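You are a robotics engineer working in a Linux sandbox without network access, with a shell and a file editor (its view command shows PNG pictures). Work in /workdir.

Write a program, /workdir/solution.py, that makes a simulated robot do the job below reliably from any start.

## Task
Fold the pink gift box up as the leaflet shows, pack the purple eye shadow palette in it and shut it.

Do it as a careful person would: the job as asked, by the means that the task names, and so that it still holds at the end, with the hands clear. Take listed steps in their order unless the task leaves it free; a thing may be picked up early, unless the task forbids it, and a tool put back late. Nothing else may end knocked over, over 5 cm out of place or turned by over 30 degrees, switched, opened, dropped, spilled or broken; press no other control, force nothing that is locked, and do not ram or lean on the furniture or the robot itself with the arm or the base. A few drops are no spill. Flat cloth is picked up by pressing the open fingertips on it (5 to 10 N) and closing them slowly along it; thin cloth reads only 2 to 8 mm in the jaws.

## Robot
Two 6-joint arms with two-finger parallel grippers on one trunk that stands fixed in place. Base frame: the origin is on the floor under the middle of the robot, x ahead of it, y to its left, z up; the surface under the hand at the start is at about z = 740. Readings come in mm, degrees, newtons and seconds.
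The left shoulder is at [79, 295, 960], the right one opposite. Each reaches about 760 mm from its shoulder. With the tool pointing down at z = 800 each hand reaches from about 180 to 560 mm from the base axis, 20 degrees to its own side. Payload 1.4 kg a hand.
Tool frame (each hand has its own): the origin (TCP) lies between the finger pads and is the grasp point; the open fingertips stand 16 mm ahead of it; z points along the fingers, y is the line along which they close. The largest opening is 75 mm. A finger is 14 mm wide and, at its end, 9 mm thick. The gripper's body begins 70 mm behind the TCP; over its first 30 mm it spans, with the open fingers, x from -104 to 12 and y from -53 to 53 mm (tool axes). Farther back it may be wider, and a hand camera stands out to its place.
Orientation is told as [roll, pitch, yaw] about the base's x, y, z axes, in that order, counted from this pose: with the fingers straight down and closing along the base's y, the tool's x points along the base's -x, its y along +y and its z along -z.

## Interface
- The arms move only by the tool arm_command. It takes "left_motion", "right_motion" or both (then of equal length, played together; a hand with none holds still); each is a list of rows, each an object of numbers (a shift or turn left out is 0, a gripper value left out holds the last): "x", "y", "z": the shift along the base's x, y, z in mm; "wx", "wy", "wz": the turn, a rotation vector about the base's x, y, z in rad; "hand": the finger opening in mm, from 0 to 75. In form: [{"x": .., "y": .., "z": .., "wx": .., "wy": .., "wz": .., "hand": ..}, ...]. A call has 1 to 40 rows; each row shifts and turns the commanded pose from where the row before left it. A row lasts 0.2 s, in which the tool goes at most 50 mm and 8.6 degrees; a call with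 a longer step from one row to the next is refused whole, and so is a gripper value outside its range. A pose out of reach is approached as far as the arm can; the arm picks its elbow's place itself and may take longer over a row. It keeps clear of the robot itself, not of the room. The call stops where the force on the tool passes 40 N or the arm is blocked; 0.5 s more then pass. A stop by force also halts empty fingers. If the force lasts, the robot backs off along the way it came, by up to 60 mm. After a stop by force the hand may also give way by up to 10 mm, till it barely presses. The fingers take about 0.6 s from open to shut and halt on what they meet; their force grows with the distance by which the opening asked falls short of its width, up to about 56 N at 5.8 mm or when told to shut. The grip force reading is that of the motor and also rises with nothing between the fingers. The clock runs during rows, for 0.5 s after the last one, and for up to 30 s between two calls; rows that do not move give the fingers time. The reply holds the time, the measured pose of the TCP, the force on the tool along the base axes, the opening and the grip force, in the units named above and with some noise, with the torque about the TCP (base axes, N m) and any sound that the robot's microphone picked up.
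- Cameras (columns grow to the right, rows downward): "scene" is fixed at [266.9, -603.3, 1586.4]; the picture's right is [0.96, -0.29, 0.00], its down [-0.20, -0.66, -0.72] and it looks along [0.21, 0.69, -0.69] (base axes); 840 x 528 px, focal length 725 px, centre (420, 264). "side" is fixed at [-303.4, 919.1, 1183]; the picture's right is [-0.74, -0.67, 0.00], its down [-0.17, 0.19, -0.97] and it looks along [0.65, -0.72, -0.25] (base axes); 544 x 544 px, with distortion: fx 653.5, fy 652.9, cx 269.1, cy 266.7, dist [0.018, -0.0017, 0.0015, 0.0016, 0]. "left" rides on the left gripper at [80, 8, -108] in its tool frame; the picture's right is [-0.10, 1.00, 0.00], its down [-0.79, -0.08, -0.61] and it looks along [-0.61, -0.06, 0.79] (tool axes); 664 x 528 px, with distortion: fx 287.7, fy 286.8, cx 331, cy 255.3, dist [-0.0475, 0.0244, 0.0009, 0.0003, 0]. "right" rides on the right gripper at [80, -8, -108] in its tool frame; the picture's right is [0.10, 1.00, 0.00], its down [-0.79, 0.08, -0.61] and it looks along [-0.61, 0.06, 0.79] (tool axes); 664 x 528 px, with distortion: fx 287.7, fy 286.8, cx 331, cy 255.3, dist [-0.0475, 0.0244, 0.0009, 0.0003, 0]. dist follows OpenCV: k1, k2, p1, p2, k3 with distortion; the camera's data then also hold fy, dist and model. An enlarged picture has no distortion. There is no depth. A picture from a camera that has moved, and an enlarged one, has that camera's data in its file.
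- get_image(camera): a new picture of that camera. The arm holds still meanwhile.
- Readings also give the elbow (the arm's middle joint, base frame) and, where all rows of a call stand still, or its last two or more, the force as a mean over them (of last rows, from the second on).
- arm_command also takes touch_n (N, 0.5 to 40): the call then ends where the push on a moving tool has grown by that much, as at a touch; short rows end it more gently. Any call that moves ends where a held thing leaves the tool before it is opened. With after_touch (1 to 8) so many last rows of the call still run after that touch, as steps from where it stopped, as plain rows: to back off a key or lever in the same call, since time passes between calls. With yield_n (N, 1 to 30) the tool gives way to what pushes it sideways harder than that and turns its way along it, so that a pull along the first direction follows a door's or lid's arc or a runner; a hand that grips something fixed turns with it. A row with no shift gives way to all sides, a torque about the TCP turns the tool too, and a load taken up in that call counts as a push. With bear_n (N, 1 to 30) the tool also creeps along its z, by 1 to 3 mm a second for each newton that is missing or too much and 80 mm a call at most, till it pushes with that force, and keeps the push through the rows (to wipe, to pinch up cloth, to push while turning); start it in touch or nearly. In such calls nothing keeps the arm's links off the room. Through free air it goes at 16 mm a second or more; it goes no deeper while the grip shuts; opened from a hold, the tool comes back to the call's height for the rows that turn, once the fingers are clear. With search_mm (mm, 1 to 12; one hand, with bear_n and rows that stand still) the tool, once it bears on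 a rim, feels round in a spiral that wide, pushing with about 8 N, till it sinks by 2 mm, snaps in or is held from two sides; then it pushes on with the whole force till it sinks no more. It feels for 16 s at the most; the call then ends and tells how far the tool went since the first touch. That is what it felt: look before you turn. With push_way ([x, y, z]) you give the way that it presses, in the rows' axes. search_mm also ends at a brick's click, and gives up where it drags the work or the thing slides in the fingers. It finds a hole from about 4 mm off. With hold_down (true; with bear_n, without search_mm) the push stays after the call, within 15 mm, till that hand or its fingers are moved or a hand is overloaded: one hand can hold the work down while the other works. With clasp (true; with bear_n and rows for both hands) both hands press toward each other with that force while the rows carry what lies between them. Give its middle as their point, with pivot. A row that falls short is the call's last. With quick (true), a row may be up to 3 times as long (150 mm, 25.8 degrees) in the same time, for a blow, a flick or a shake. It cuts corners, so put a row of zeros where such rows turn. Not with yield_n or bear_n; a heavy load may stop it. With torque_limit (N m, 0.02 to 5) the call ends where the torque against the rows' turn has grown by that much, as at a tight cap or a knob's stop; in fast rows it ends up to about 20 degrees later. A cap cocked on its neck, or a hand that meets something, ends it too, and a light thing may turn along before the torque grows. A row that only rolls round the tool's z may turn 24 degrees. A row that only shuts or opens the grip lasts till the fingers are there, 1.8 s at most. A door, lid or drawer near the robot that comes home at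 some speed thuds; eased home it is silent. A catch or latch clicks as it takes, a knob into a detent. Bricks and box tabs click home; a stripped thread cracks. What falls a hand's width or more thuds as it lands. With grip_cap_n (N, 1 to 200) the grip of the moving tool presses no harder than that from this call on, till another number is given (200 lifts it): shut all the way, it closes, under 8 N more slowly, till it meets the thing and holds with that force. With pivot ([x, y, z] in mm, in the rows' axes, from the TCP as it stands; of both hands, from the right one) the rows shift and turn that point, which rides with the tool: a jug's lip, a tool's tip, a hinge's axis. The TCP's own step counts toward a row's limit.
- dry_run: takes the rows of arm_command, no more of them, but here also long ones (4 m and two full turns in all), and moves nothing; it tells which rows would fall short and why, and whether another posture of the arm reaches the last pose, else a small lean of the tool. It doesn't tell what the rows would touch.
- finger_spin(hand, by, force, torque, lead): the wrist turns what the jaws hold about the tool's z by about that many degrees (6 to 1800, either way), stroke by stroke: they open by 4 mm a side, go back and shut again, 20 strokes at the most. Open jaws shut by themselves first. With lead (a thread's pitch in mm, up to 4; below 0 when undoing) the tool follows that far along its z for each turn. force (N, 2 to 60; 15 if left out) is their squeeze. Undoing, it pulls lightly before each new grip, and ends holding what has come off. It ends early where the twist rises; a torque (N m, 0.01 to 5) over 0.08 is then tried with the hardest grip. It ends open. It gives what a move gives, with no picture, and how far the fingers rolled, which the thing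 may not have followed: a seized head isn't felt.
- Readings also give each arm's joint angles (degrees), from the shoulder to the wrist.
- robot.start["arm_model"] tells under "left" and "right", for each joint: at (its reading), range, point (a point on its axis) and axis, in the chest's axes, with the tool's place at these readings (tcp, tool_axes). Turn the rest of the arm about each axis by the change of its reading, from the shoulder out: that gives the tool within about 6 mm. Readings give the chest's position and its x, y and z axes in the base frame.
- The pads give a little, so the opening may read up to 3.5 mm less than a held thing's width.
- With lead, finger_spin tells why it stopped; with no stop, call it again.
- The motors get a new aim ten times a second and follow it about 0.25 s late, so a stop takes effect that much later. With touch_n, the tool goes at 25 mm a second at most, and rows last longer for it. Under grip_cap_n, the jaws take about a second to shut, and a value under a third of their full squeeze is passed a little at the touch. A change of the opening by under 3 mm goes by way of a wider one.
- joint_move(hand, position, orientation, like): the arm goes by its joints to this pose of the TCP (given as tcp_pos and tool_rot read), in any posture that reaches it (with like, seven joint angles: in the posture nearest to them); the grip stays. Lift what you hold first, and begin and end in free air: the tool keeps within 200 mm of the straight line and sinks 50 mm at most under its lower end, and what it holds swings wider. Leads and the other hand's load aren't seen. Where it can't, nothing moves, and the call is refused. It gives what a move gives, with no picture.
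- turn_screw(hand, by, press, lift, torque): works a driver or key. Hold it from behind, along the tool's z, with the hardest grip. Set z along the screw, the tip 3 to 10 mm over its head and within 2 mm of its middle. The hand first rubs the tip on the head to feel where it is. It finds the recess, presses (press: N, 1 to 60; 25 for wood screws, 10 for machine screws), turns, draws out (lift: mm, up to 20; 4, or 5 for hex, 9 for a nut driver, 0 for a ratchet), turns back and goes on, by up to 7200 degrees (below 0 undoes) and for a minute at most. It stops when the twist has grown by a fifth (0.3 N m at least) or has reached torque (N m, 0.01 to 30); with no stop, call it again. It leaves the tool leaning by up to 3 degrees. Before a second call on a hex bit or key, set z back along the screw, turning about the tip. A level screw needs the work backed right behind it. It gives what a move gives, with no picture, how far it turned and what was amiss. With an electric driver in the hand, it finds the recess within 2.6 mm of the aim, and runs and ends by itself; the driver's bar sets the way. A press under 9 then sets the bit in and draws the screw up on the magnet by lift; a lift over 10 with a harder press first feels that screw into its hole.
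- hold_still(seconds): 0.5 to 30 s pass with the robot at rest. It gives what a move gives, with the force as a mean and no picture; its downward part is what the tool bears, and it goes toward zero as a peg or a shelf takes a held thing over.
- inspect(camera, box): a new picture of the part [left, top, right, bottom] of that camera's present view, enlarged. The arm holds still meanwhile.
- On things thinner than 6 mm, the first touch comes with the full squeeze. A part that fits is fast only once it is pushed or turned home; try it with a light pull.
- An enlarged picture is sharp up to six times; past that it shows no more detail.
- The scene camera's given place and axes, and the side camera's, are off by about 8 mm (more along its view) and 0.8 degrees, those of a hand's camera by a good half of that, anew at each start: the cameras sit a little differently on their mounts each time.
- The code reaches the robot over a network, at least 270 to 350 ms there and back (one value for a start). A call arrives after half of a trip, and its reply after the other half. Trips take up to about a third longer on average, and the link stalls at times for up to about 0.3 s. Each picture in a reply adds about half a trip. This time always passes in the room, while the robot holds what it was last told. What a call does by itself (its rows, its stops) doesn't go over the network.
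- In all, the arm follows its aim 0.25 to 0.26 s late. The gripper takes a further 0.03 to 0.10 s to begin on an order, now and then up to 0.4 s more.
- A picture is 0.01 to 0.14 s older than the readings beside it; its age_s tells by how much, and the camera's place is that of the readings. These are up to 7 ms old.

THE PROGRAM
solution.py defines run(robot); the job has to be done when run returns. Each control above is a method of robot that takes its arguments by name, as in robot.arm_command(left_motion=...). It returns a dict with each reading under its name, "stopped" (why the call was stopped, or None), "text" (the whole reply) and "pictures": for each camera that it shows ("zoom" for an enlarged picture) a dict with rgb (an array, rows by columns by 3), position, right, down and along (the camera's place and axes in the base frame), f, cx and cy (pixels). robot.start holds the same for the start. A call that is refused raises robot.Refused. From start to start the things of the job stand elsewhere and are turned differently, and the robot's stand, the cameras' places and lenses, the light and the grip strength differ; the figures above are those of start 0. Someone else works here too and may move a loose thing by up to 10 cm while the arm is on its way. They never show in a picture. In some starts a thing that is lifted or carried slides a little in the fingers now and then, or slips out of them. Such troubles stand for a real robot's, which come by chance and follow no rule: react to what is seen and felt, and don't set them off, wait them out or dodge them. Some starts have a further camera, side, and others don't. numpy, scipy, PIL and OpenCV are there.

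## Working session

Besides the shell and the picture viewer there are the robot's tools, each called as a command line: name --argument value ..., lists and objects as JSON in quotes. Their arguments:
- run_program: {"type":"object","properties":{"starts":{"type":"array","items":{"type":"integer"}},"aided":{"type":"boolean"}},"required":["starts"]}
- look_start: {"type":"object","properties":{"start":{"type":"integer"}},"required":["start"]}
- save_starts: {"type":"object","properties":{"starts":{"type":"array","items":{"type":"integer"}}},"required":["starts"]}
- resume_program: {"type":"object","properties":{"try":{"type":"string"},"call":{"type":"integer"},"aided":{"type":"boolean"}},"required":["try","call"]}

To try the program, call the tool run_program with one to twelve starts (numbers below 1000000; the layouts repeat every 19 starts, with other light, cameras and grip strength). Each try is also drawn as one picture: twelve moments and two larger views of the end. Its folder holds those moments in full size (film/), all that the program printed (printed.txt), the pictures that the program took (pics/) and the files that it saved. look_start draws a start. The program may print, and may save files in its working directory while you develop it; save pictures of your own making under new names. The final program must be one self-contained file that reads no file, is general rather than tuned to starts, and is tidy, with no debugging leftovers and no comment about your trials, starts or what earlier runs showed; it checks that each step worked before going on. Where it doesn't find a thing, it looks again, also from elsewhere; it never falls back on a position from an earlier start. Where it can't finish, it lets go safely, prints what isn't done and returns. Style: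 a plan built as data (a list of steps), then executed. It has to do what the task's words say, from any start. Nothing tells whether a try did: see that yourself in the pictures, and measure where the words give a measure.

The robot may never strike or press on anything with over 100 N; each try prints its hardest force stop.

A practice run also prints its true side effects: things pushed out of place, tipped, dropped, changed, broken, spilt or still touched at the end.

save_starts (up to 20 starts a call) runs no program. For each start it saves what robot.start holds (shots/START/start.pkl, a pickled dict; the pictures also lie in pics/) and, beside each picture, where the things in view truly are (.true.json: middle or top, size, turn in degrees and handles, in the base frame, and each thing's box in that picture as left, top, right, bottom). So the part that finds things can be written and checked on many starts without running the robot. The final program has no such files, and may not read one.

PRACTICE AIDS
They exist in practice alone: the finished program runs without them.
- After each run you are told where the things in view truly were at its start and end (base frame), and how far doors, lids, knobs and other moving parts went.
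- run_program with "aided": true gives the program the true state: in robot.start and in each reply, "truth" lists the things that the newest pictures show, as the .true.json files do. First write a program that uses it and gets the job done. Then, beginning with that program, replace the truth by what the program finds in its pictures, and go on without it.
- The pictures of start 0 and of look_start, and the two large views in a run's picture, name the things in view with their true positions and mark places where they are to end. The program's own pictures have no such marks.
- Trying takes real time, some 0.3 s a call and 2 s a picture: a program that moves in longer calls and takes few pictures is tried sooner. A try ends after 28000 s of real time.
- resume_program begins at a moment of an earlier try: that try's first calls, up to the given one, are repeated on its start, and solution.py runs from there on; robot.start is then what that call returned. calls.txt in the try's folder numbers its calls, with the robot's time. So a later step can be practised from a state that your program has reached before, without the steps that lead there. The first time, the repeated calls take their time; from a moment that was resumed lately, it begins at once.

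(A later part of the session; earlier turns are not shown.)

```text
truly, at the end (base frame, mm): pink gift box middle [364.0, 31.0, 741.0], turned 1.0 degrees; purple eye shadow palette middle [361.0, 31.0, 752.0], turned -180.0 degrees; pink gift box inside top [364.0, 33.0, 743.0], turned 1.0 degrees; folded lilac t-shirt middle [469.0, -384.0, 769.0], turned -89.0 degrees; folded lilac t-shirt middle [486.0, -379.0, 749.0], turned -91.0 degrees; pink gift box back wall middle [363.0, 89.0, 763.0], turned to 87.3 degrees (shut 90.0, open 0.0); pink gift box wall top middle [365.0, -23.0, 785.0], turned to 88.3 degrees (shut 90.0, open 0.0); pink gift box left back ear middle [311.0, 84.0, 763.0], turned to 89.6 degrees (shut 90.0, open 0.0); pink gift box right back ear middle [415.0, 85.0, 763.0], turned to 89.4 degrees (shut 90.0, open 0.0); pink gift box front wall middle [365.0, -26.0, 763.0], turned to 89.3 degrees (shut 90.0, open 0.0); pink gift box left front ear middle [315.0, -23.0, 763.0], turned to 89.5 degrees (shut 90.0, open 0.0); pink gift box inner wall middle [365.0, -19.0, 763.0], turned to 90.8 degrees (shut 90.0, open 0.0); pink gift box lid flap middle [365.0, -14.0, 761.0], turned to 83.2 degrees (shut 90.0, open 0.0); pink gift box lid middle [364.0, 38.0, 781.0], turned to 96.3 degrees (shut 90.0, open 0.0); pink gift box right front ear middle [414.0, -22.0, 763.0], turned to 89.5 degrees (shut 90.0, open 0.0); pink gift box left lid wing middle [293.0, 36.0, 766.0], turned to 91.8 degrees (shut 90.0, open 0.0)
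truly, parts that move: pink gift box lid flap turns from 90 (shut) to 0 (open) degrees: 0 at the start, 0 to 135.9 on the way, 83.2 at the end; pink gift box right lid wing turns from 90 (shut) to 0 (open) degrees: 0 at the start, 0 to 161.9 on the way, 95.4 at the end; pink gift box lid turns from 90 (shut) to 0 (open) degrees: -0 at the start, -0.4 to 96.3 on the way, 96.3 at the end; pink gift box back wall turns from 90 (shut) to 0 (open) degrees: -0 at the start, -1 to 90.6 on the way, 87.3 at the end; pink gift box right back ear turns from 90 (shut) to 0 (open) degrees: 0 at the start, -7.4 to 152.4 on the way, 89.4 at the end; pink gift box left lid wing turns from 90 (shut) to 0 (open) degrees: 0 at the start, 0 to 155.6 on the way, 91.8 at the end; pink gift box left back ear turns from 90 (shut) to 0 (open) degrees: 0 at the start, -7.6 to 154.8 on the way, 89.6 at the end; pink gift box right side turns from 90 (shut) to 0 (open) degrees: -0 at the start, -0 to 138 on the way, 89.9 at the end
The box is folded, the palette is in it and the lid is shut.

start 107: the program ran to its end; ended at 1518 s after 504 calls; force stops 3, the hardest at 40 N; side effects: none; picture: runs/051_start107/film.png
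truly, at the start (base frame, mm): pink gift box middle [532.0, 152.0, 741.0], turned 77.0 degrees; purple eye shadow palette middle [531.0, -70.0, 749.0], turned -16.0 degrees; pink gift box inside top [531.0, 152.0, 743.0], turned 77.0 degrees; pink gift box lid flap middle [318.0, 200.0, 741.0], turned to 0.0 degrees (shut 90.0, open 0.0); pink gift box lid middle [385.0, 185.0, 741.0], turned to -0.0 degrees (shut 90.0, open 0.0); pink gift box right lid wing middle [402.0, 271.0, 741.0], turned to 0.0 degrees (shut 90.0, open 0.0); pink gift box left lid wing middle [363.0, 100.0, 741.0], turned to 0.0 degrees (shut 90.0, open 0.0); pink gift box back wall middle [456.0, 169.0, 741.0], turned to -0.0 degrees (shut 90.0, open 0.0); pink gift box right back ear middle [478.0, 264.0, 741.0], turned to 0.0 degrees (shut 90.0, open 0.0); pink gift box left back ear middle [435.0, 73.0, 741.0], turned to 0.0 degrees (shut 90.0, open 0.0); folded lilac t-shirt middle [469.0, -334.0, 769.0], turned -89.0 degrees; pink gift box right side middle [554.0, 247.0, 741.0], turned to -0.0 degrees (shut 90.0, open 0.0); folded lilac t-shirt middle [486.0, -329.0, 749.0], turned -91.0 degrees; pink gift box left side middle [511.0, 56.0, 741.0], turned to -0.0 degrees (shut 90.0, open 0.0); pink gift box front wall middle [609.0, 134.0, 741.0], turned to -0.0 degrees (shut 90.0, open 0.0); pink gift box right front ear middle [632.0, 230.0, 741.0], turned to -0.0 degrees (shut 90.0, open 0.0)
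truly, at the end (base frame, mm): pink gift box middle [371.0, 41.0, 741.0], turned -5.0 degrees; purple eye shadow palette middle [371.0, 43.0, 752.0], turned -5.0 degrees; pink gift box inside top [371.0, 43.0, 743.0], turned -5.0 degrees; folded lilac t-shirt middle [469.0, -334.0, 769.0], turned -89.0 degrees; folded lilac t-shirt middle [486.0, -329.0, 749.0], turned -91.0 degrees; pink gift box left back ear middle [324.0, 99.0, 763.0], turned to 89.3 degrees (shut 90.0, open 0.0); pink gift box back wall middle [376.0, 98.0, 763.0], turned to 87.2 degrees (shut 90.0, open 0.0); pink gift box wall top middle [367.0, -12.0, 785.0], turned to 90.1 degrees (shut 90.0, open 0.0); pink gift box right back ear middle [428.0, 90.0, 763.0], turned to 89.3 degrees (shut 90.0, open 0.0); pink gift box front wall middle [366.0, -16.0, 763.0], turned to 89.3 degrees (shut 90.0, open 0.0); pink gift box lid middle [372.0, 48.0, 783.0], turned to 94.9 degrees (shut 90.0, open 0.0); pink gift box left front ear middle [317.0, -8.0, 763.0], turned to 89.5 degrees (shut 90.0, open 0.0); pink gift box inner wall middle [367.0, -9.0, 763.0], turned to 88.9 degrees (shut 90.0, open 0.0); pink gift box left lid wing middle [301.0, 52.0, 767.0], turned to 92.6 degrees (shut 90.0, open 0.0); pink gift box lid flap middle [367.0, -4.0, 764.0], turned to 84.6 degrees (shut 90.0, open 0.0); pink gift box right front ear middle [416.0, -17.0, 763.0], turned to 89.5 degrees (shut 90.0, open 0.0)
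truly, parts that move: pink gift box lid flap turns from 90 (shut) to 0 (open) degrees: 0 at the start, 0 to 143.2 on the way, 84.6 at the end; pink gift box lid turns from 90 (shut) to 0 (open) degrees: -0 at the start, -0.3 to 95 on the way, 94.9 at the end; pink gift box right lid wing turns from 90 (shut) to 0 (open) degrees: 0 at the start, 0 to 158 on the way, 91.9 at the end; pink gift box left lid wing turns from 90 (shut) to 0 (open) degrees: 0 at the start, 0 to 158.2 on the way, 92.6 at the end; pink gift box back wall turns from 90 (shut) to 0 (open) degrees: -0 at the start, -1 to 90.6 on the way, 87.2 at the end; pink gift box right back ear turns from 90 (shut) to 0 (open) degrees: 0 at the start, -7.1 to 152.3 on the way, 89.3 at the end; pink gift box left back ear turns from 90 (shut) to 0 (open) degrees: 0 at the start, -8.3 to 154.4 on the way, 89.3 at the end; pink gift box right side turns from 90 (shut) to 0 (open) degrees: -0 at the start, -0 to 137.8 on the way, 89.6 at the end
crease the top of the front wall: a move was stopped
The box is folded, the palette is in it and the lid is shut.

start 108: the program ran to its end; ended at 1608 s after 544 calls; force stops 2, the hardest at 40 N; side effects: none; picture: runs/051_start108/film.png
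truly, at the start (base frame, mm): pink gift box middle [422.0, 172.0, 741.0], turned -52.0 degrees; purple eye shadow palette middle [438.0, -26.0, 749.0], turned 172.0 degrees; pink gift box inside top [424.0, 173.0, 743.0], turned -52.0 degrees; pink gift box left side middle [361.0, 249.0, 741.0], turned to -0.0 degrees (shut 90.0, open 0.0); folded lilac t-shirt middle [419.0, -334.0, 769.0], turned -89.0 degrees; pink gift box left back ear middle [422.0, 297.0, 741.0], turned to 0.0 degrees (shut 90.0, open 0.0); pink gift box left front ear middle [298.0, 199.0, 741.0], turned to -0.0 degrees (shut 90.0, open 0.0); folded lilac t-shirt middle [436.0, -329.0, 749.0], turned -91.0 degrees; pink gift box left lid wing middle [489.0, 336.0, 741.0], turned to 0.0 degrees (shut 90.0, open 0.0); pink gift box front wall middle [361.0, 124.0, 741.0], turned to -0.0 degrees (shut 90.0, open 0.0); pink gift box back wall middle [484.0, 221.0, 741.0], turned to -0.0 degrees (shut 90.0, open 0.0); pink gift box wall top middle [341.0, 108.0, 741.0], turned to -0.0 degrees (shut 90.0, open 0.0); pink gift box inner wall middle [322.0, 93.0, 741.0], turned to 0.0 degrees (shut 90.0, open 0.0); pink gift box lid middle [541.0, 266.0, 741.0], turned to -0.0 degrees (shut 90.0, open 0.0); pink gift box right side middle [483.0, 95.0, 741.0], turned to -0.0 degrees (shut 90.0, open 0.0); pink gift box right back ear middle [544.0, 143.0, 741.0], turned to 0.0 degrees (shut 90.0, open 0.0)
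truly, at the end (base frame, mm): pink gift box middle [371.0, -56.0, 741.0], turned 0.0 degrees; purple eye shadow palette middle [368.0, -76.0, 752.0], turned 0.0 degrees; pink gift box inside top [371.0, -54.0, 743.0], turned 0.0 degrees; folded lilac t-shirt middle [419.0, -346.0, 769.0], turned -89.0 degrees; pink gift box wall top middle [371.0, -109.0, 785.0], turned to 87.8 degrees (shut 90.0, open 0.0); pink gift box lid flap middle [371.0, -14.0, 875.0], turned to 78.1 degrees (shut 90.0, open 0.0); folded lilac t-shirt middle [436.0, -334.0, 749.0], turned -92.0 degrees; pink gift box left front ear middle [323.0, -109.0, 762.0], turned to 89.6 degrees (shut 90.0, open 0.0); pink gift box front wall middle [371.0, -113.0, 763.0], turned to 89.3 degrees (shut 90.0, open 0.0); pink gift box inner wall middle [371.0, -105.0, 764.0], turned to 91.3 degrees (shut 90.0, open 0.0); pink gift box right front ear middle [420.0, -109.0, 762.0], turned to 89.6 degrees (shut 90.0, open 0.0); pink gift box left lid wing middle [300.0, 0.0, 824.0], turned to 92.3 degrees (shut 90.0, open 0.0); pink gift box left side middle [295.0, -56.0, 763.0], turned to 91.8 degrees (shut 90.0, open 0.0); pink gift box lid middle [371.0, 15.0, 826.0], turned to 51.7 degrees (shut 90.0, open 0.0); pink gift box right lid wing middle [442.0, 0.0, 824.0], turned to 95.1 degrees (shut 90.0, open 0.0); pink gift box right side middle [447.0, -56.0, 763.0], turned to 91.7 degrees (shut 90.0, open 0.0)
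truly, parts that move: pink gift box left side turns from 90 (shut) to 0 (open) degrees: -0 at the start, -0 to 138.8 on the way, 91.8 at the end; pink gift box left back ear turns from 90 (shut) to 0 (open) degrees: 0 at the start, -9.3 to 155.1 on the way, 88.9 at the end; pink gift box left front ear turns from 90 (shut) to 0 (open) degrees: -0 at the start, -9.3 to 133.9 on the way, 89.6 at the end; pink gift box left lid wing turns from 90 (shut) to 0 (open) degrees: 0 at the start, 0 to 160.3 on the way, 92.3 at the end; pink gift box front wall turns from 90 (shut) to 0 (open) degrees: -0 at the start, -1.1 to 91 on the way, 89.3 at the end; pink gift box back wall turns from 90 (shut) to 0 (open) degrees: -0 at the start, -1.1 to 90.6 on the way, 64.4 at the end; pink gift box wall top turns from 90 (shut) to 0 (open) degrees: -0 at the start, -0.3 to 97.7 on the way, 87.8 at the end; pink gift box inner wall turns from 90 (shut) to 0 (open) degrees: 0 at the start, -0.1 to 109.4 on the way, 91.3 at the end
fold the left side up: the fingers missed the edge
shut the lid: the flap did not go in
shut the lid: the flap did not go in
shut the lid: the flap did not go in
Stopped, because it did not work in 4 tries. Not done: shut the lid.

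start 109: the program ran to its end; ended at 1506 s after 523 calls; force stops 2, the hardest at 40 N; side effects: none; picture: runs/051_start109/film.png
truly, at the start (base frame, mm): pink gift box middle [420.0, 82.0, 741.0], turned -128.0 degrees; purple eye shadow palette middle [325.0, -142.0, 749.0], turned 160.0 degrees; pink gift box inside top [421.0, 81.0, 743.0], turned -128.0 degrees; pink gift box inner wall middle [319.0, 160.0, 741.0], turned to 0.0 degrees (shut 90.0, open 0.0); pink gift box wall top middle [338.0, 145.0, 741.0], turned to -0.0 degrees (shut 90.0, open 0.0); pink gift box front wall middle [358.0, 130.0, 741.0], turned to -0.0 degrees (shut 90.0, open 0.0); pink gift box right front ear middle [296.0, 54.0, 741.0], turned to -0.0 degrees (shut 90.0, open 0.0); pink gift box left front ear middle [416.0, 209.0, 741.0], turned to -0.0 degrees (shut 90.0, open 0.0); pink gift box right side middle [360.0, 4.0, 741.0], turned to -0.0 degrees (shut 90.0, open 0.0); pink gift box left side middle [480.0, 160.0, 741.0], turned to -0.0 degrees (shut 90.0, open 0.0); pink gift box back wall middle [482.0, 34.0, 741.0], turned to -0.0 degrees (shut 90.0, open 0.0); pink gift box right back ear middle [421.0, -43.0, 741.0], turned to 0.0 degrees (shut 90.0, open 0.0); pink gift box left back ear middle [541.0, 112.0, 741.0], turned to 0.0 degrees (shut 90.0, open 0.0); pink gift box right lid wing middle [488.0, -81.0, 741.0], turned to 0.0 degrees (shut 90.0, open 0.0); pink gift box lid middle [539.0, -10.0, 741.0], turned to -0.0 degrees (shut 90.0, open 0.0); pink gift box left lid wing middle [595.0, 57.0, 741.0], turned to 0.0 degrees (shut 90.0, open 0.0)
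truly, at the end (base frame, mm): pink gift box middle [373.0, 36.0, 741.0], turned -6.0 degrees; purple eye shadow palette middle [374.0, 37.0, 752.0], turned 175.0 degrees; pink gift box inside top [373.0, 38.0, 743.0], turned -6.0 degrees; folded lilac t-shirt middle [419.0, -384.0, 769.0], turned -89.0 degrees; folded lilac t-shirt middle [436.0, -379.0, 749.0], turned -91.0 degrees; pink gift box left back ear middle [326.0, 94.0, 763.0], turned to 89.3 degrees (shut 90.0, open 0.0); pink gift box back wall middle [379.0, 93.0, 763.0], turned to 87.1 degrees (shut 90.0, open 0.0); pink gift box wall top middle [368.0, -17.0, 785.0], turned to 89.8 degrees (shut 90.0, open 0.0); pink gift box right back ear middle [430.0, 84.0, 763.0], turned to 89.3 degrees (shut 90.0, open 0.0); pink gift box lid middle [374.0, 43.0, 784.0], turned to 93.6 degrees (shut 90.0, open 0.0); pink gift box front wall middle [368.0, -21.0, 763.0], turned to 89.3 degrees (shut 90.0, open 0.0); pink gift box left front ear middle [319.0, -12.0, 763.0], turned to 89.5 degrees (shut 90.0, open 0.0); pink gift box inner wall middle [368.0, -13.0, 763.0], turned to 89.2 degrees (shut 90.0, open 0.0); pink gift box left lid wing middle [302.0, 48.0, 768.0], turned to 91.7 degrees (shut 90.0, open 0.0); pink gift box lid flap middle [369.0, -9.0, 766.0], turned to 85.9 degrees (shut 90.0, open 0.0); pink gift box right front ear middle [417.0, -22.0, 763.0], turned to 89.5 degrees (shut 90.0, open 0.0)
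truly, parts that move: pink gift box inner wall turns from 90 (shut) to 0 (open) degrees: 0 at the start, 0 to 109.6 on the way, 89.2 at the end; pink gift box wall top turns from 90 (shut) to 0 (open) degrees: -0 at the start, -0 to 97 on the way, 89.8 at the end; pink gift box front wall turns from 90 (shut) to 0 (open) degrees: -0 at the start, -1.4 to 91.1 on the way, 89.3 at the end; pink gift box right front ear turns from 90 (shut) to 0 (open) degrees: -0 at the start, -6.5 to 132.7 on the way, 89.5 at the end; pink gift box left front ear turns from 90 (shut) to 0 (open) degrees: -0 at the start, -8.9 to 133.3 on the way, 89.5 at the end; pink gift box right side turns from 90 (shut) to 0 (open) degrees: -0 at the start, -0 to 137.5 on the way, 89.3 at the end; pink gift box left side turns from 90 (shut) to 0 (open) degrees: -0 at the start, -0 to 138.6 on the way, 89.8 at the end; pink gift box back wall turns from 90 (shut) to 0 (open) degrees: -0 at the start, -0.9 to 90.6 on the way, 87.1 at the end
The box is folded, the palette is in it and the lid is shut.

start 110: the program ran to its end; ended at 1596 s after 548 calls; force stops 3, the hardest at 40 N; side effects: none; picture: runs/051_start110/film.png
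truly, at the start (base frame, mm): pink gift box middle [429.0, 185.0, 741.0], turned 82.0 degrees; purple eye shadow palette middle [258.0, -57.0, 749.0], turned 150.0 degrees; pink gift box inside top [427.0, 186.0, 743.0], turned 82.0 degrees; pink gift box right lid wing middle [289.0, 294.0, 741.0], turned to 0.0 degrees (shut 90.0, open 0.0); pink gift box right back ear middle [366.0, 293.0, 741.0], turned to 0.0 degrees (shut 90.0, open 0.0); pink gift box lid middle [279.0, 207.0, 741.0], turned to -0.0 degrees (shut 90.0, open 0.0); pink gift box back wall middle [352.0, 196.0, 741.0], turned to -0.0 degrees (shut 90.0, open 0.0); pink gift box right side middle [443.0, 283.0, 741.0], turned to -0.0 degrees (shut 90.0, open 0.0); pink gift box lid flap middle [212.0, 216.0, 741.0], turned to 0.0 degrees (shut 90.0, open 0.0); pink gift box left lid wing middle [265.0, 120.0, 741.0], turned to 0.0 degrees (shut 90.0, open 0.0); pink gift box left back ear middle [339.0, 99.0, 741.0], turned to 0.0 degrees (shut 90.0, open 0.0); pink gift box right front ear middle [522.0, 271.0, 741.0], turned to -0.0 degrees (shut 90.0, open 0.0); pink gift box left side middle [415.0, 88.0, 741.0], turned to -0.0 degrees (shut 90.0, open 0.0); pink gift box front wall middle [507.0, 174.0, 741.0], turned to -0.0 degrees (shut 90.0, open 0.0); pink gift box wall top middle [531.0, 171.0, 741.0], turned to -0.0 degrees (shut 90.0, open 0.0); pink gift box inner wall middle [556.0, 168.0, 741.0], turned to 0.0 degrees (shut 90.0, open 0.0)
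truly, at the end (base frame, mm): pink gift box middle [372.0, 32.0, 741.0], turned 1.0 degrees; purple eye shadow palette middle [377.0, 32.0, 752.0], turned -177.0 degrees; pink gift box inside top [372.0, 34.0, 743.0], turned 1.0 degrees; folded lilac t-shirt middle [369.0, -334.0, 769.0], turned -89.0 degrees; folded lilac t-shirt middle [386.0, -329.0, 749.0], turned -91.0 degrees; pink gift box wall top middle [373.0, -22.0, 785.0], turned to 86.7 degrees (shut 90.0, open 0.0); pink gift box back wall middle [370.0, 90.0, 763.0], turned to 87.1 degrees (shut 90.0, open 0.0); pink gift box left back ear middle [318.0, 84.0, 763.0], turned to 89.3 degrees (shut 90.0, open 0.0); pink gift box left front ear middle [323.0, -22.0, 763.0], turned to 89.5 degrees (shut 90.0, open 0.0); pink gift box right back ear middle [423.0, 86.0, 763.0], turned to 89.3 degrees (shut 90.0, open 0.0); pink gift box front wall middle [373.0, -25.0, 763.0], turned to 89.3 degrees (shut 90.0, open 0.0); pink gift box inner wall middle [373.0, -18.0, 764.0], turned to 92.3 degrees (shut 90.0, open 0.0); pink gift box lid flap middle [372.0, -13.0, 766.0], turned to 85.9 degrees (shut 90.0, open 0.0); pink gift box right front ear middle [422.0, -21.0, 763.0], turned to 89.5 degrees (shut 90.0, open 0.0); pink gift box lid middle [371.0, 39.0, 784.0], turned to 93.6 degrees (shut 90.0, open 0.0); pink gift box left lid wing middle [300.0, 35.0, 768.0], turned to 92.8 degrees (shut 90.0, open 0.0)
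truly, parts that move: pink gift box right lid wing turns from 90 (shut) to 0 (open) degrees: 0 at the start, 0 to 161.8 on the way, 95.4 at the end; pink gift box right back ear turns from 90 (shut) to 0 (open) degrees: 0 at the start, -4.9 to 152.7 on the way, 89.3 at the end; pink gift box lid turns from 90 (shut) to 0 (open) degrees: -0 at the start, -0.2 to 93.7 on the way, 93.6 at the end; pink gift box back wall turns from 90 (shut) to 0 (open) degrees: -0 at the start, -0.8 to 90.6 on the way, 87.1 at the end; pink gift box right side turns from 90 (shut) to 0 (open) degrees: -0 at the start, -0 to 136.8 on the way, 89.3 at the end; pink gift box lid flap turns from 90 (shut) to 0 (open) degrees: 0 at the start, 0 to 140.9 on the way, 85.9 at the end; pink gift box left lid wing turns from 90 (shut) to 0 (open) degrees: 0 at the start, 0 to 157.4 on the way, 92.8 at the end; pink gift box left back ear turns from 90 (shut) to 0 (open) degrees: 0 at the start, -7.6 to 155.2 on the way, 89.3 at the end
raise the front wall: a move was stopped
The box is folded, the palette is in it and the lid is shut.

start 111: the program ran to its end; ended at 1426 s after 503 calls; force stops 2, the hardest at 40 N; side effects: none; picture: runs/051_start111/film.png
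truly, at the start (base frame, mm): pink gift box middle [383.0, 210.0, 741.0], turned -126.0 degrees; purple eye shadow palette middle [445.0, -50.0, 749.0], turned -145.0 degrees; pink gift box inside top [384.0, 209.0, 743.0], turned -126.0 degrees; folded lilac t-shirt middle [419.0, -334.0, 769.0], turned -89.0 degrees; pink gift box wall top middle [299.0, 270.0, 741.0], turned to -0.0 degrees (shut 90.0, open 0.0); folded lilac t-shirt middle [436.0, -329.0, 749.0], turned -91.0 degrees; pink gift box inner wall middle [279.0, 285.0, 741.0], turned to 0.0 degrees (shut 90.0, open 0.0); pink gift box front wall middle [319.0, 256.0, 741.0], turned to -0.0 degrees (shut 90.0, open 0.0); pink gift box right front ear middle [260.0, 178.0, 741.0], turned to -0.0 degrees (shut 90.0, open 0.0); pink gift box left front ear middle [374.0, 337.0, 741.0], turned to -0.0 degrees (shut 90.0, open 0.0); pink gift box right side middle [325.0, 131.0, 741.0], turned to -0.0 degrees (shut 90.0, open 0.0); pink gift box left side middle [440.0, 290.0, 741.0], turned to -0.0 degrees (shut 90.0, open 0.0); pink gift box back wall middle [446.0, 165.0, 741.0], turned to -0.0 degrees (shut 90.0, open 0.0); pink gift box right back ear middle [388.0, 85.0, 741.0], turned to 0.0 degrees (shut 90.0, open 0.0); pink gift box left back ear middle [503.0, 244.0, 741.0], turned to 0.0 degrees (shut 90.0, open 0.0); pink gift box lid middle [505.0, 122.0, 741.0], turned to -0.0 degrees (shut 90.0, open 0.0)
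truly, at the end (base frame, mm): pink gift box middle [369.0, 24.0, 741.0], turned 1.0 degrees; purple eye shadow palette middle [363.0, 26.0, 752.0], turned -178.0 degrees; pink gift box inside top [369.0, 26.0, 743.0], turned 1.0 degrees; folded lilac t-shirt middle [419.0, -334.0, 769.0], turned -89.0 degrees; folded lilac t-shirt middle [436.0, -329.0, 749.0], turned -91.0 degrees; pink gift box wall top middle [370.0, -29.0, 785.0], turned to 89.8 degrees (shut 90.0, open 0.0); pink gift box back wall middle [368.0, 82.0, 763.0], turned to 87.0 degrees (shut 90.0, open 0.0); pink gift box left back ear middle [315.0, 77.0, 763.0], turned to 89.3 degrees (shut 90.0, open 0.0); pink gift box left front ear middle [320.0, -30.0, 763.0], turned to 89.5 degrees (shut 90.0, open 0.0); pink gift box front wall middle [370.0, -32.0, 763.0], turned to 89.3 degrees (shut 90.0, open 0.0); pink gift box right back ear middle [420.0, 79.0, 763.0], turned to 89.3 degrees (shut 90.0, open 0.0); pink gift box lid flap middle [369.0, -21.0, 768.0], turned to 86.9 degrees (shut 90.0, open 0.0); pink gift box inner wall middle [369.0, -25.0, 763.0], turned to 89.2 degrees (shut 90.0, open 0.0); pink gift box right front ear middle [419.0, -28.0, 763.0], turned to 89.5 degrees (shut 90.0, open 0.0); pink gift box lid middle [368.0, 32.0, 785.0], turned to 92.4 degrees (shut 90.0, open 0.0); pink gift box left lid wing middle [297.0, 28.0, 769.0], turned to 90.8 degrees (shut 90.0, open 0.0)
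truly, parts that move: pink gift box wall top turns from 90 (shut) to 0 (open) degrees: -0 at the start, -0 to 97.4 on the way, 89.8 at the end; pink gift box inner wall turns from 90 (shut) to 0 (open) degrees: 0 at the start, 0 to 108.9 on the way, 89.2 at the end; pink gift box front wall turns from 90 (shut) to 0 (open) degrees: -0 at the start, -2.4 to 91.1 on the way, 89.3 at the end; pink gift box right front ear turns from 90 (shut) to 0 (open) degrees: -0 at the start, -1.8 to 132.3 on the way, 89.5 at the end; pink gift box left front ear turns from 90 (shut) to 0 (open) degrees: -0 at the start, -8.6 to 133.5 on the way, 89.5 at the end; pink gift box right side turns from 90 (shut) to 0 (open) degrees: -0 at the start, -0 to 134.8 on the way, 89.1 at the end; pink gift box left side turns from 90 (shut) to 0 (open) degrees: -0 at the start, -0 to 138.5 on the way, 89.1 at the end; pink gift box back wall turns from 90 (shut) to 0 (open) degrees: -0 at the start, -1.3 to 90.6 on the way, 87 at the end
The box is folded, the palette is in it and the lid is shut.

start 112: the program ran to its end; ended at 1538 s after 530 calls; force stops 2, the hardest at 40 N; side effects: none; picture: runs/051_start112/film.png
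truly, at the start (base frame, mm): pink gift box middle [513.0, 175.0, 741.0], turned -70.0 degrees; purple eye shadow palette middle [409.0, -126.0, 749.0], turned -148.0 degrees; pink gift box inside top [515.0, 176.0, 743.0], turned -70.0 degrees; pink gift box left front ear middle [404.0, 241.0, 741.0], turned to -0.0 degrees (shut 90.0, open 0.0); pink gift box left side middle [480.0, 268.0, 741.0], turned to -0.0 degrees (shut 90.0, open 0.0); pink gift box wall top middle [416.0, 141.0, 741.0], turned to -0.0 degrees (shut 90.0, open 0.0); pink gift box front wall middle [439.0, 149.0, 741.0], turned to -0.0 degrees (shut 90.0, open 0.0); pink gift box inner wall middle [393.0, 132.0, 741.0], turned to 0.0 degrees (shut 90.0, open 0.0); pink gift box left back ear middle [553.0, 294.0, 741.0], turned to 0.0 degrees (shut 90.0, open 0.0); folded lilac t-shirt middle [519.0, -384.0, 769.0], turned -89.0 degrees; folded lilac t-shirt middle [536.0, -379.0, 749.0], turned -91.0 degrees; pink gift box back wall middle [587.0, 202.0, 741.0], turned to -0.0 degrees (shut 90.0, open 0.0); pink gift box left lid wing middle [628.0, 310.0, 741.0], turned to 0.0 degrees (shut 90.0, open 0.0); pink gift box right front ear middle [470.0, 56.0, 741.0], turned to -0.0 degrees (shut 90.0, open 0.0); pink gift box right side middle [546.0, 83.0, 741.0], turned to -0.0 degrees (shut 90.0, open 0.0); pink gift box lid middle [655.0, 226.0, 741.0], turned to -0.0 degrees (shut 90.0, open 0.0)
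truly, at the end (base frame, mm): pink gift box middle [385.0, 50.0, 741.0], turned -1.0 degrees; purple eye shadow palette middle [380.0, 50.0, 752.0], turned 177.0 degrees; pink gift box inside top [385.0, 51.0, 743.0], turned -1.0 degrees; pink gift box left back ear middle [333.0, 104.0, 763.0], turned to 89.3 degrees (shut 90.0, open 0.0); pink gift box back wall middle [386.0, 107.0, 763.0], turned to 87.0 degrees (shut 90.0, open 0.0); folded lilac t-shirt middle [519.0, -384.0, 769.0], turned -89.0 degrees; pink gift box right back ear middle [438.0, 102.0, 763.0], turned to 89.3 degrees (shut 90.0, open 0.0); folded lilac t-shirt middle [536.0, -379.0, 749.0], turned -91.0 degrees; pink gift box lid middle [385.0, 57.0, 785.0], turned to 92.3 degrees (shut 90.0, open 0.0); pink gift box wall top middle [383.0, -4.0, 785.0], turned to 87.4 degrees (shut 90.0, open 0.0); pink gift box left lid wing middle [314.0, 56.0, 770.0], turned to 95.6 degrees (shut 90.0, open 0.0); pink gift box front wall middle [383.0, -7.0, 763.0], turned to 89.3 degrees (shut 90.0, open 0.0); pink gift box left front ear middle [334.0, -3.0, 763.0], turned to 89.5 degrees (shut 90.0, open 0.0); pink gift box lid flap middle [383.0, 4.0, 769.0], turned to 87.1 degrees (shut 90.0, open 0.0); pink gift box left side middle [308.0, 51.0, 763.0], turned to 89.5 degrees (shut 90.0, open 0.0); pink gift box inner wall middle [383.0, 0.0, 764.0], turned to 91.7 degrees (shut 90.0, open 0.0)
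truly, parts that move: pink gift box left front ear turns from 90 (shut) to 0 (open) degrees: -0 at the start, -8.4 to 133.7 on the way, 89.5 at the end; pink gift box left side turns from 90 (shut) to 0 (open) degrees: -0 at the start, -0 to 138.4 on the way, 89.5 at the end; pink gift box wall top turns from 90 (shut) to 0 (open) degrees: -0 at the start, -0.4 to 97.3 on the way, 87.4 at the end; pink gift box front wall turns from 90 (shut) to 0 (open) degrees: -0 at the start, -1 to 91.1 on the way, 89.3 at the end; pink gift box inner wall turns from 90 (shut) to 0 (open) degrees: 0 at the start, 0 to 109.1 on the way, 91.7 at the end; pink gift box left back ear turns from 90 (shut) to 0 (open) degrees: 0 at the start, -8.4 to 155.2 on the way, 89.3 at the end; pink gift box back wall turns from 90 (shut) to 0 (open) degrees: -0 at the start, -0.8 to 90.6 on the way, 87 at the end; pink gift box left lid wing turns from 90 (shut) to 0 (open) degrees: 0 at the start, 0 to 161.9 on the way, 95.6 at the end
fold the first side up: a move was stopped
fold the left side up: a move was stopped
The box is folded, the palette is in it and the lid is shut.
```

```bash
cd /workdir; ls; wc -l core.py vis.py track.py see.py hands.py skills.py job.py solution.py
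```

```text
__pycache__
build.py
core.py
dev.py
feas.py
ghost.py
hands.py
job.py
lab.py
labjob.py
mont.py
old
pics
resume.txt
runs
see.py
shots
skills.py
solution.py
start0
stub.py
track.py
vdata.py
vdata2.py
vis.py
xlib.py
   343 core.py
   222 vis.py
   208 track.py
   134 see.py
   190 hands.py
   478 skills.py
   170 job.py
  1727 solution.py
  3472 total
```

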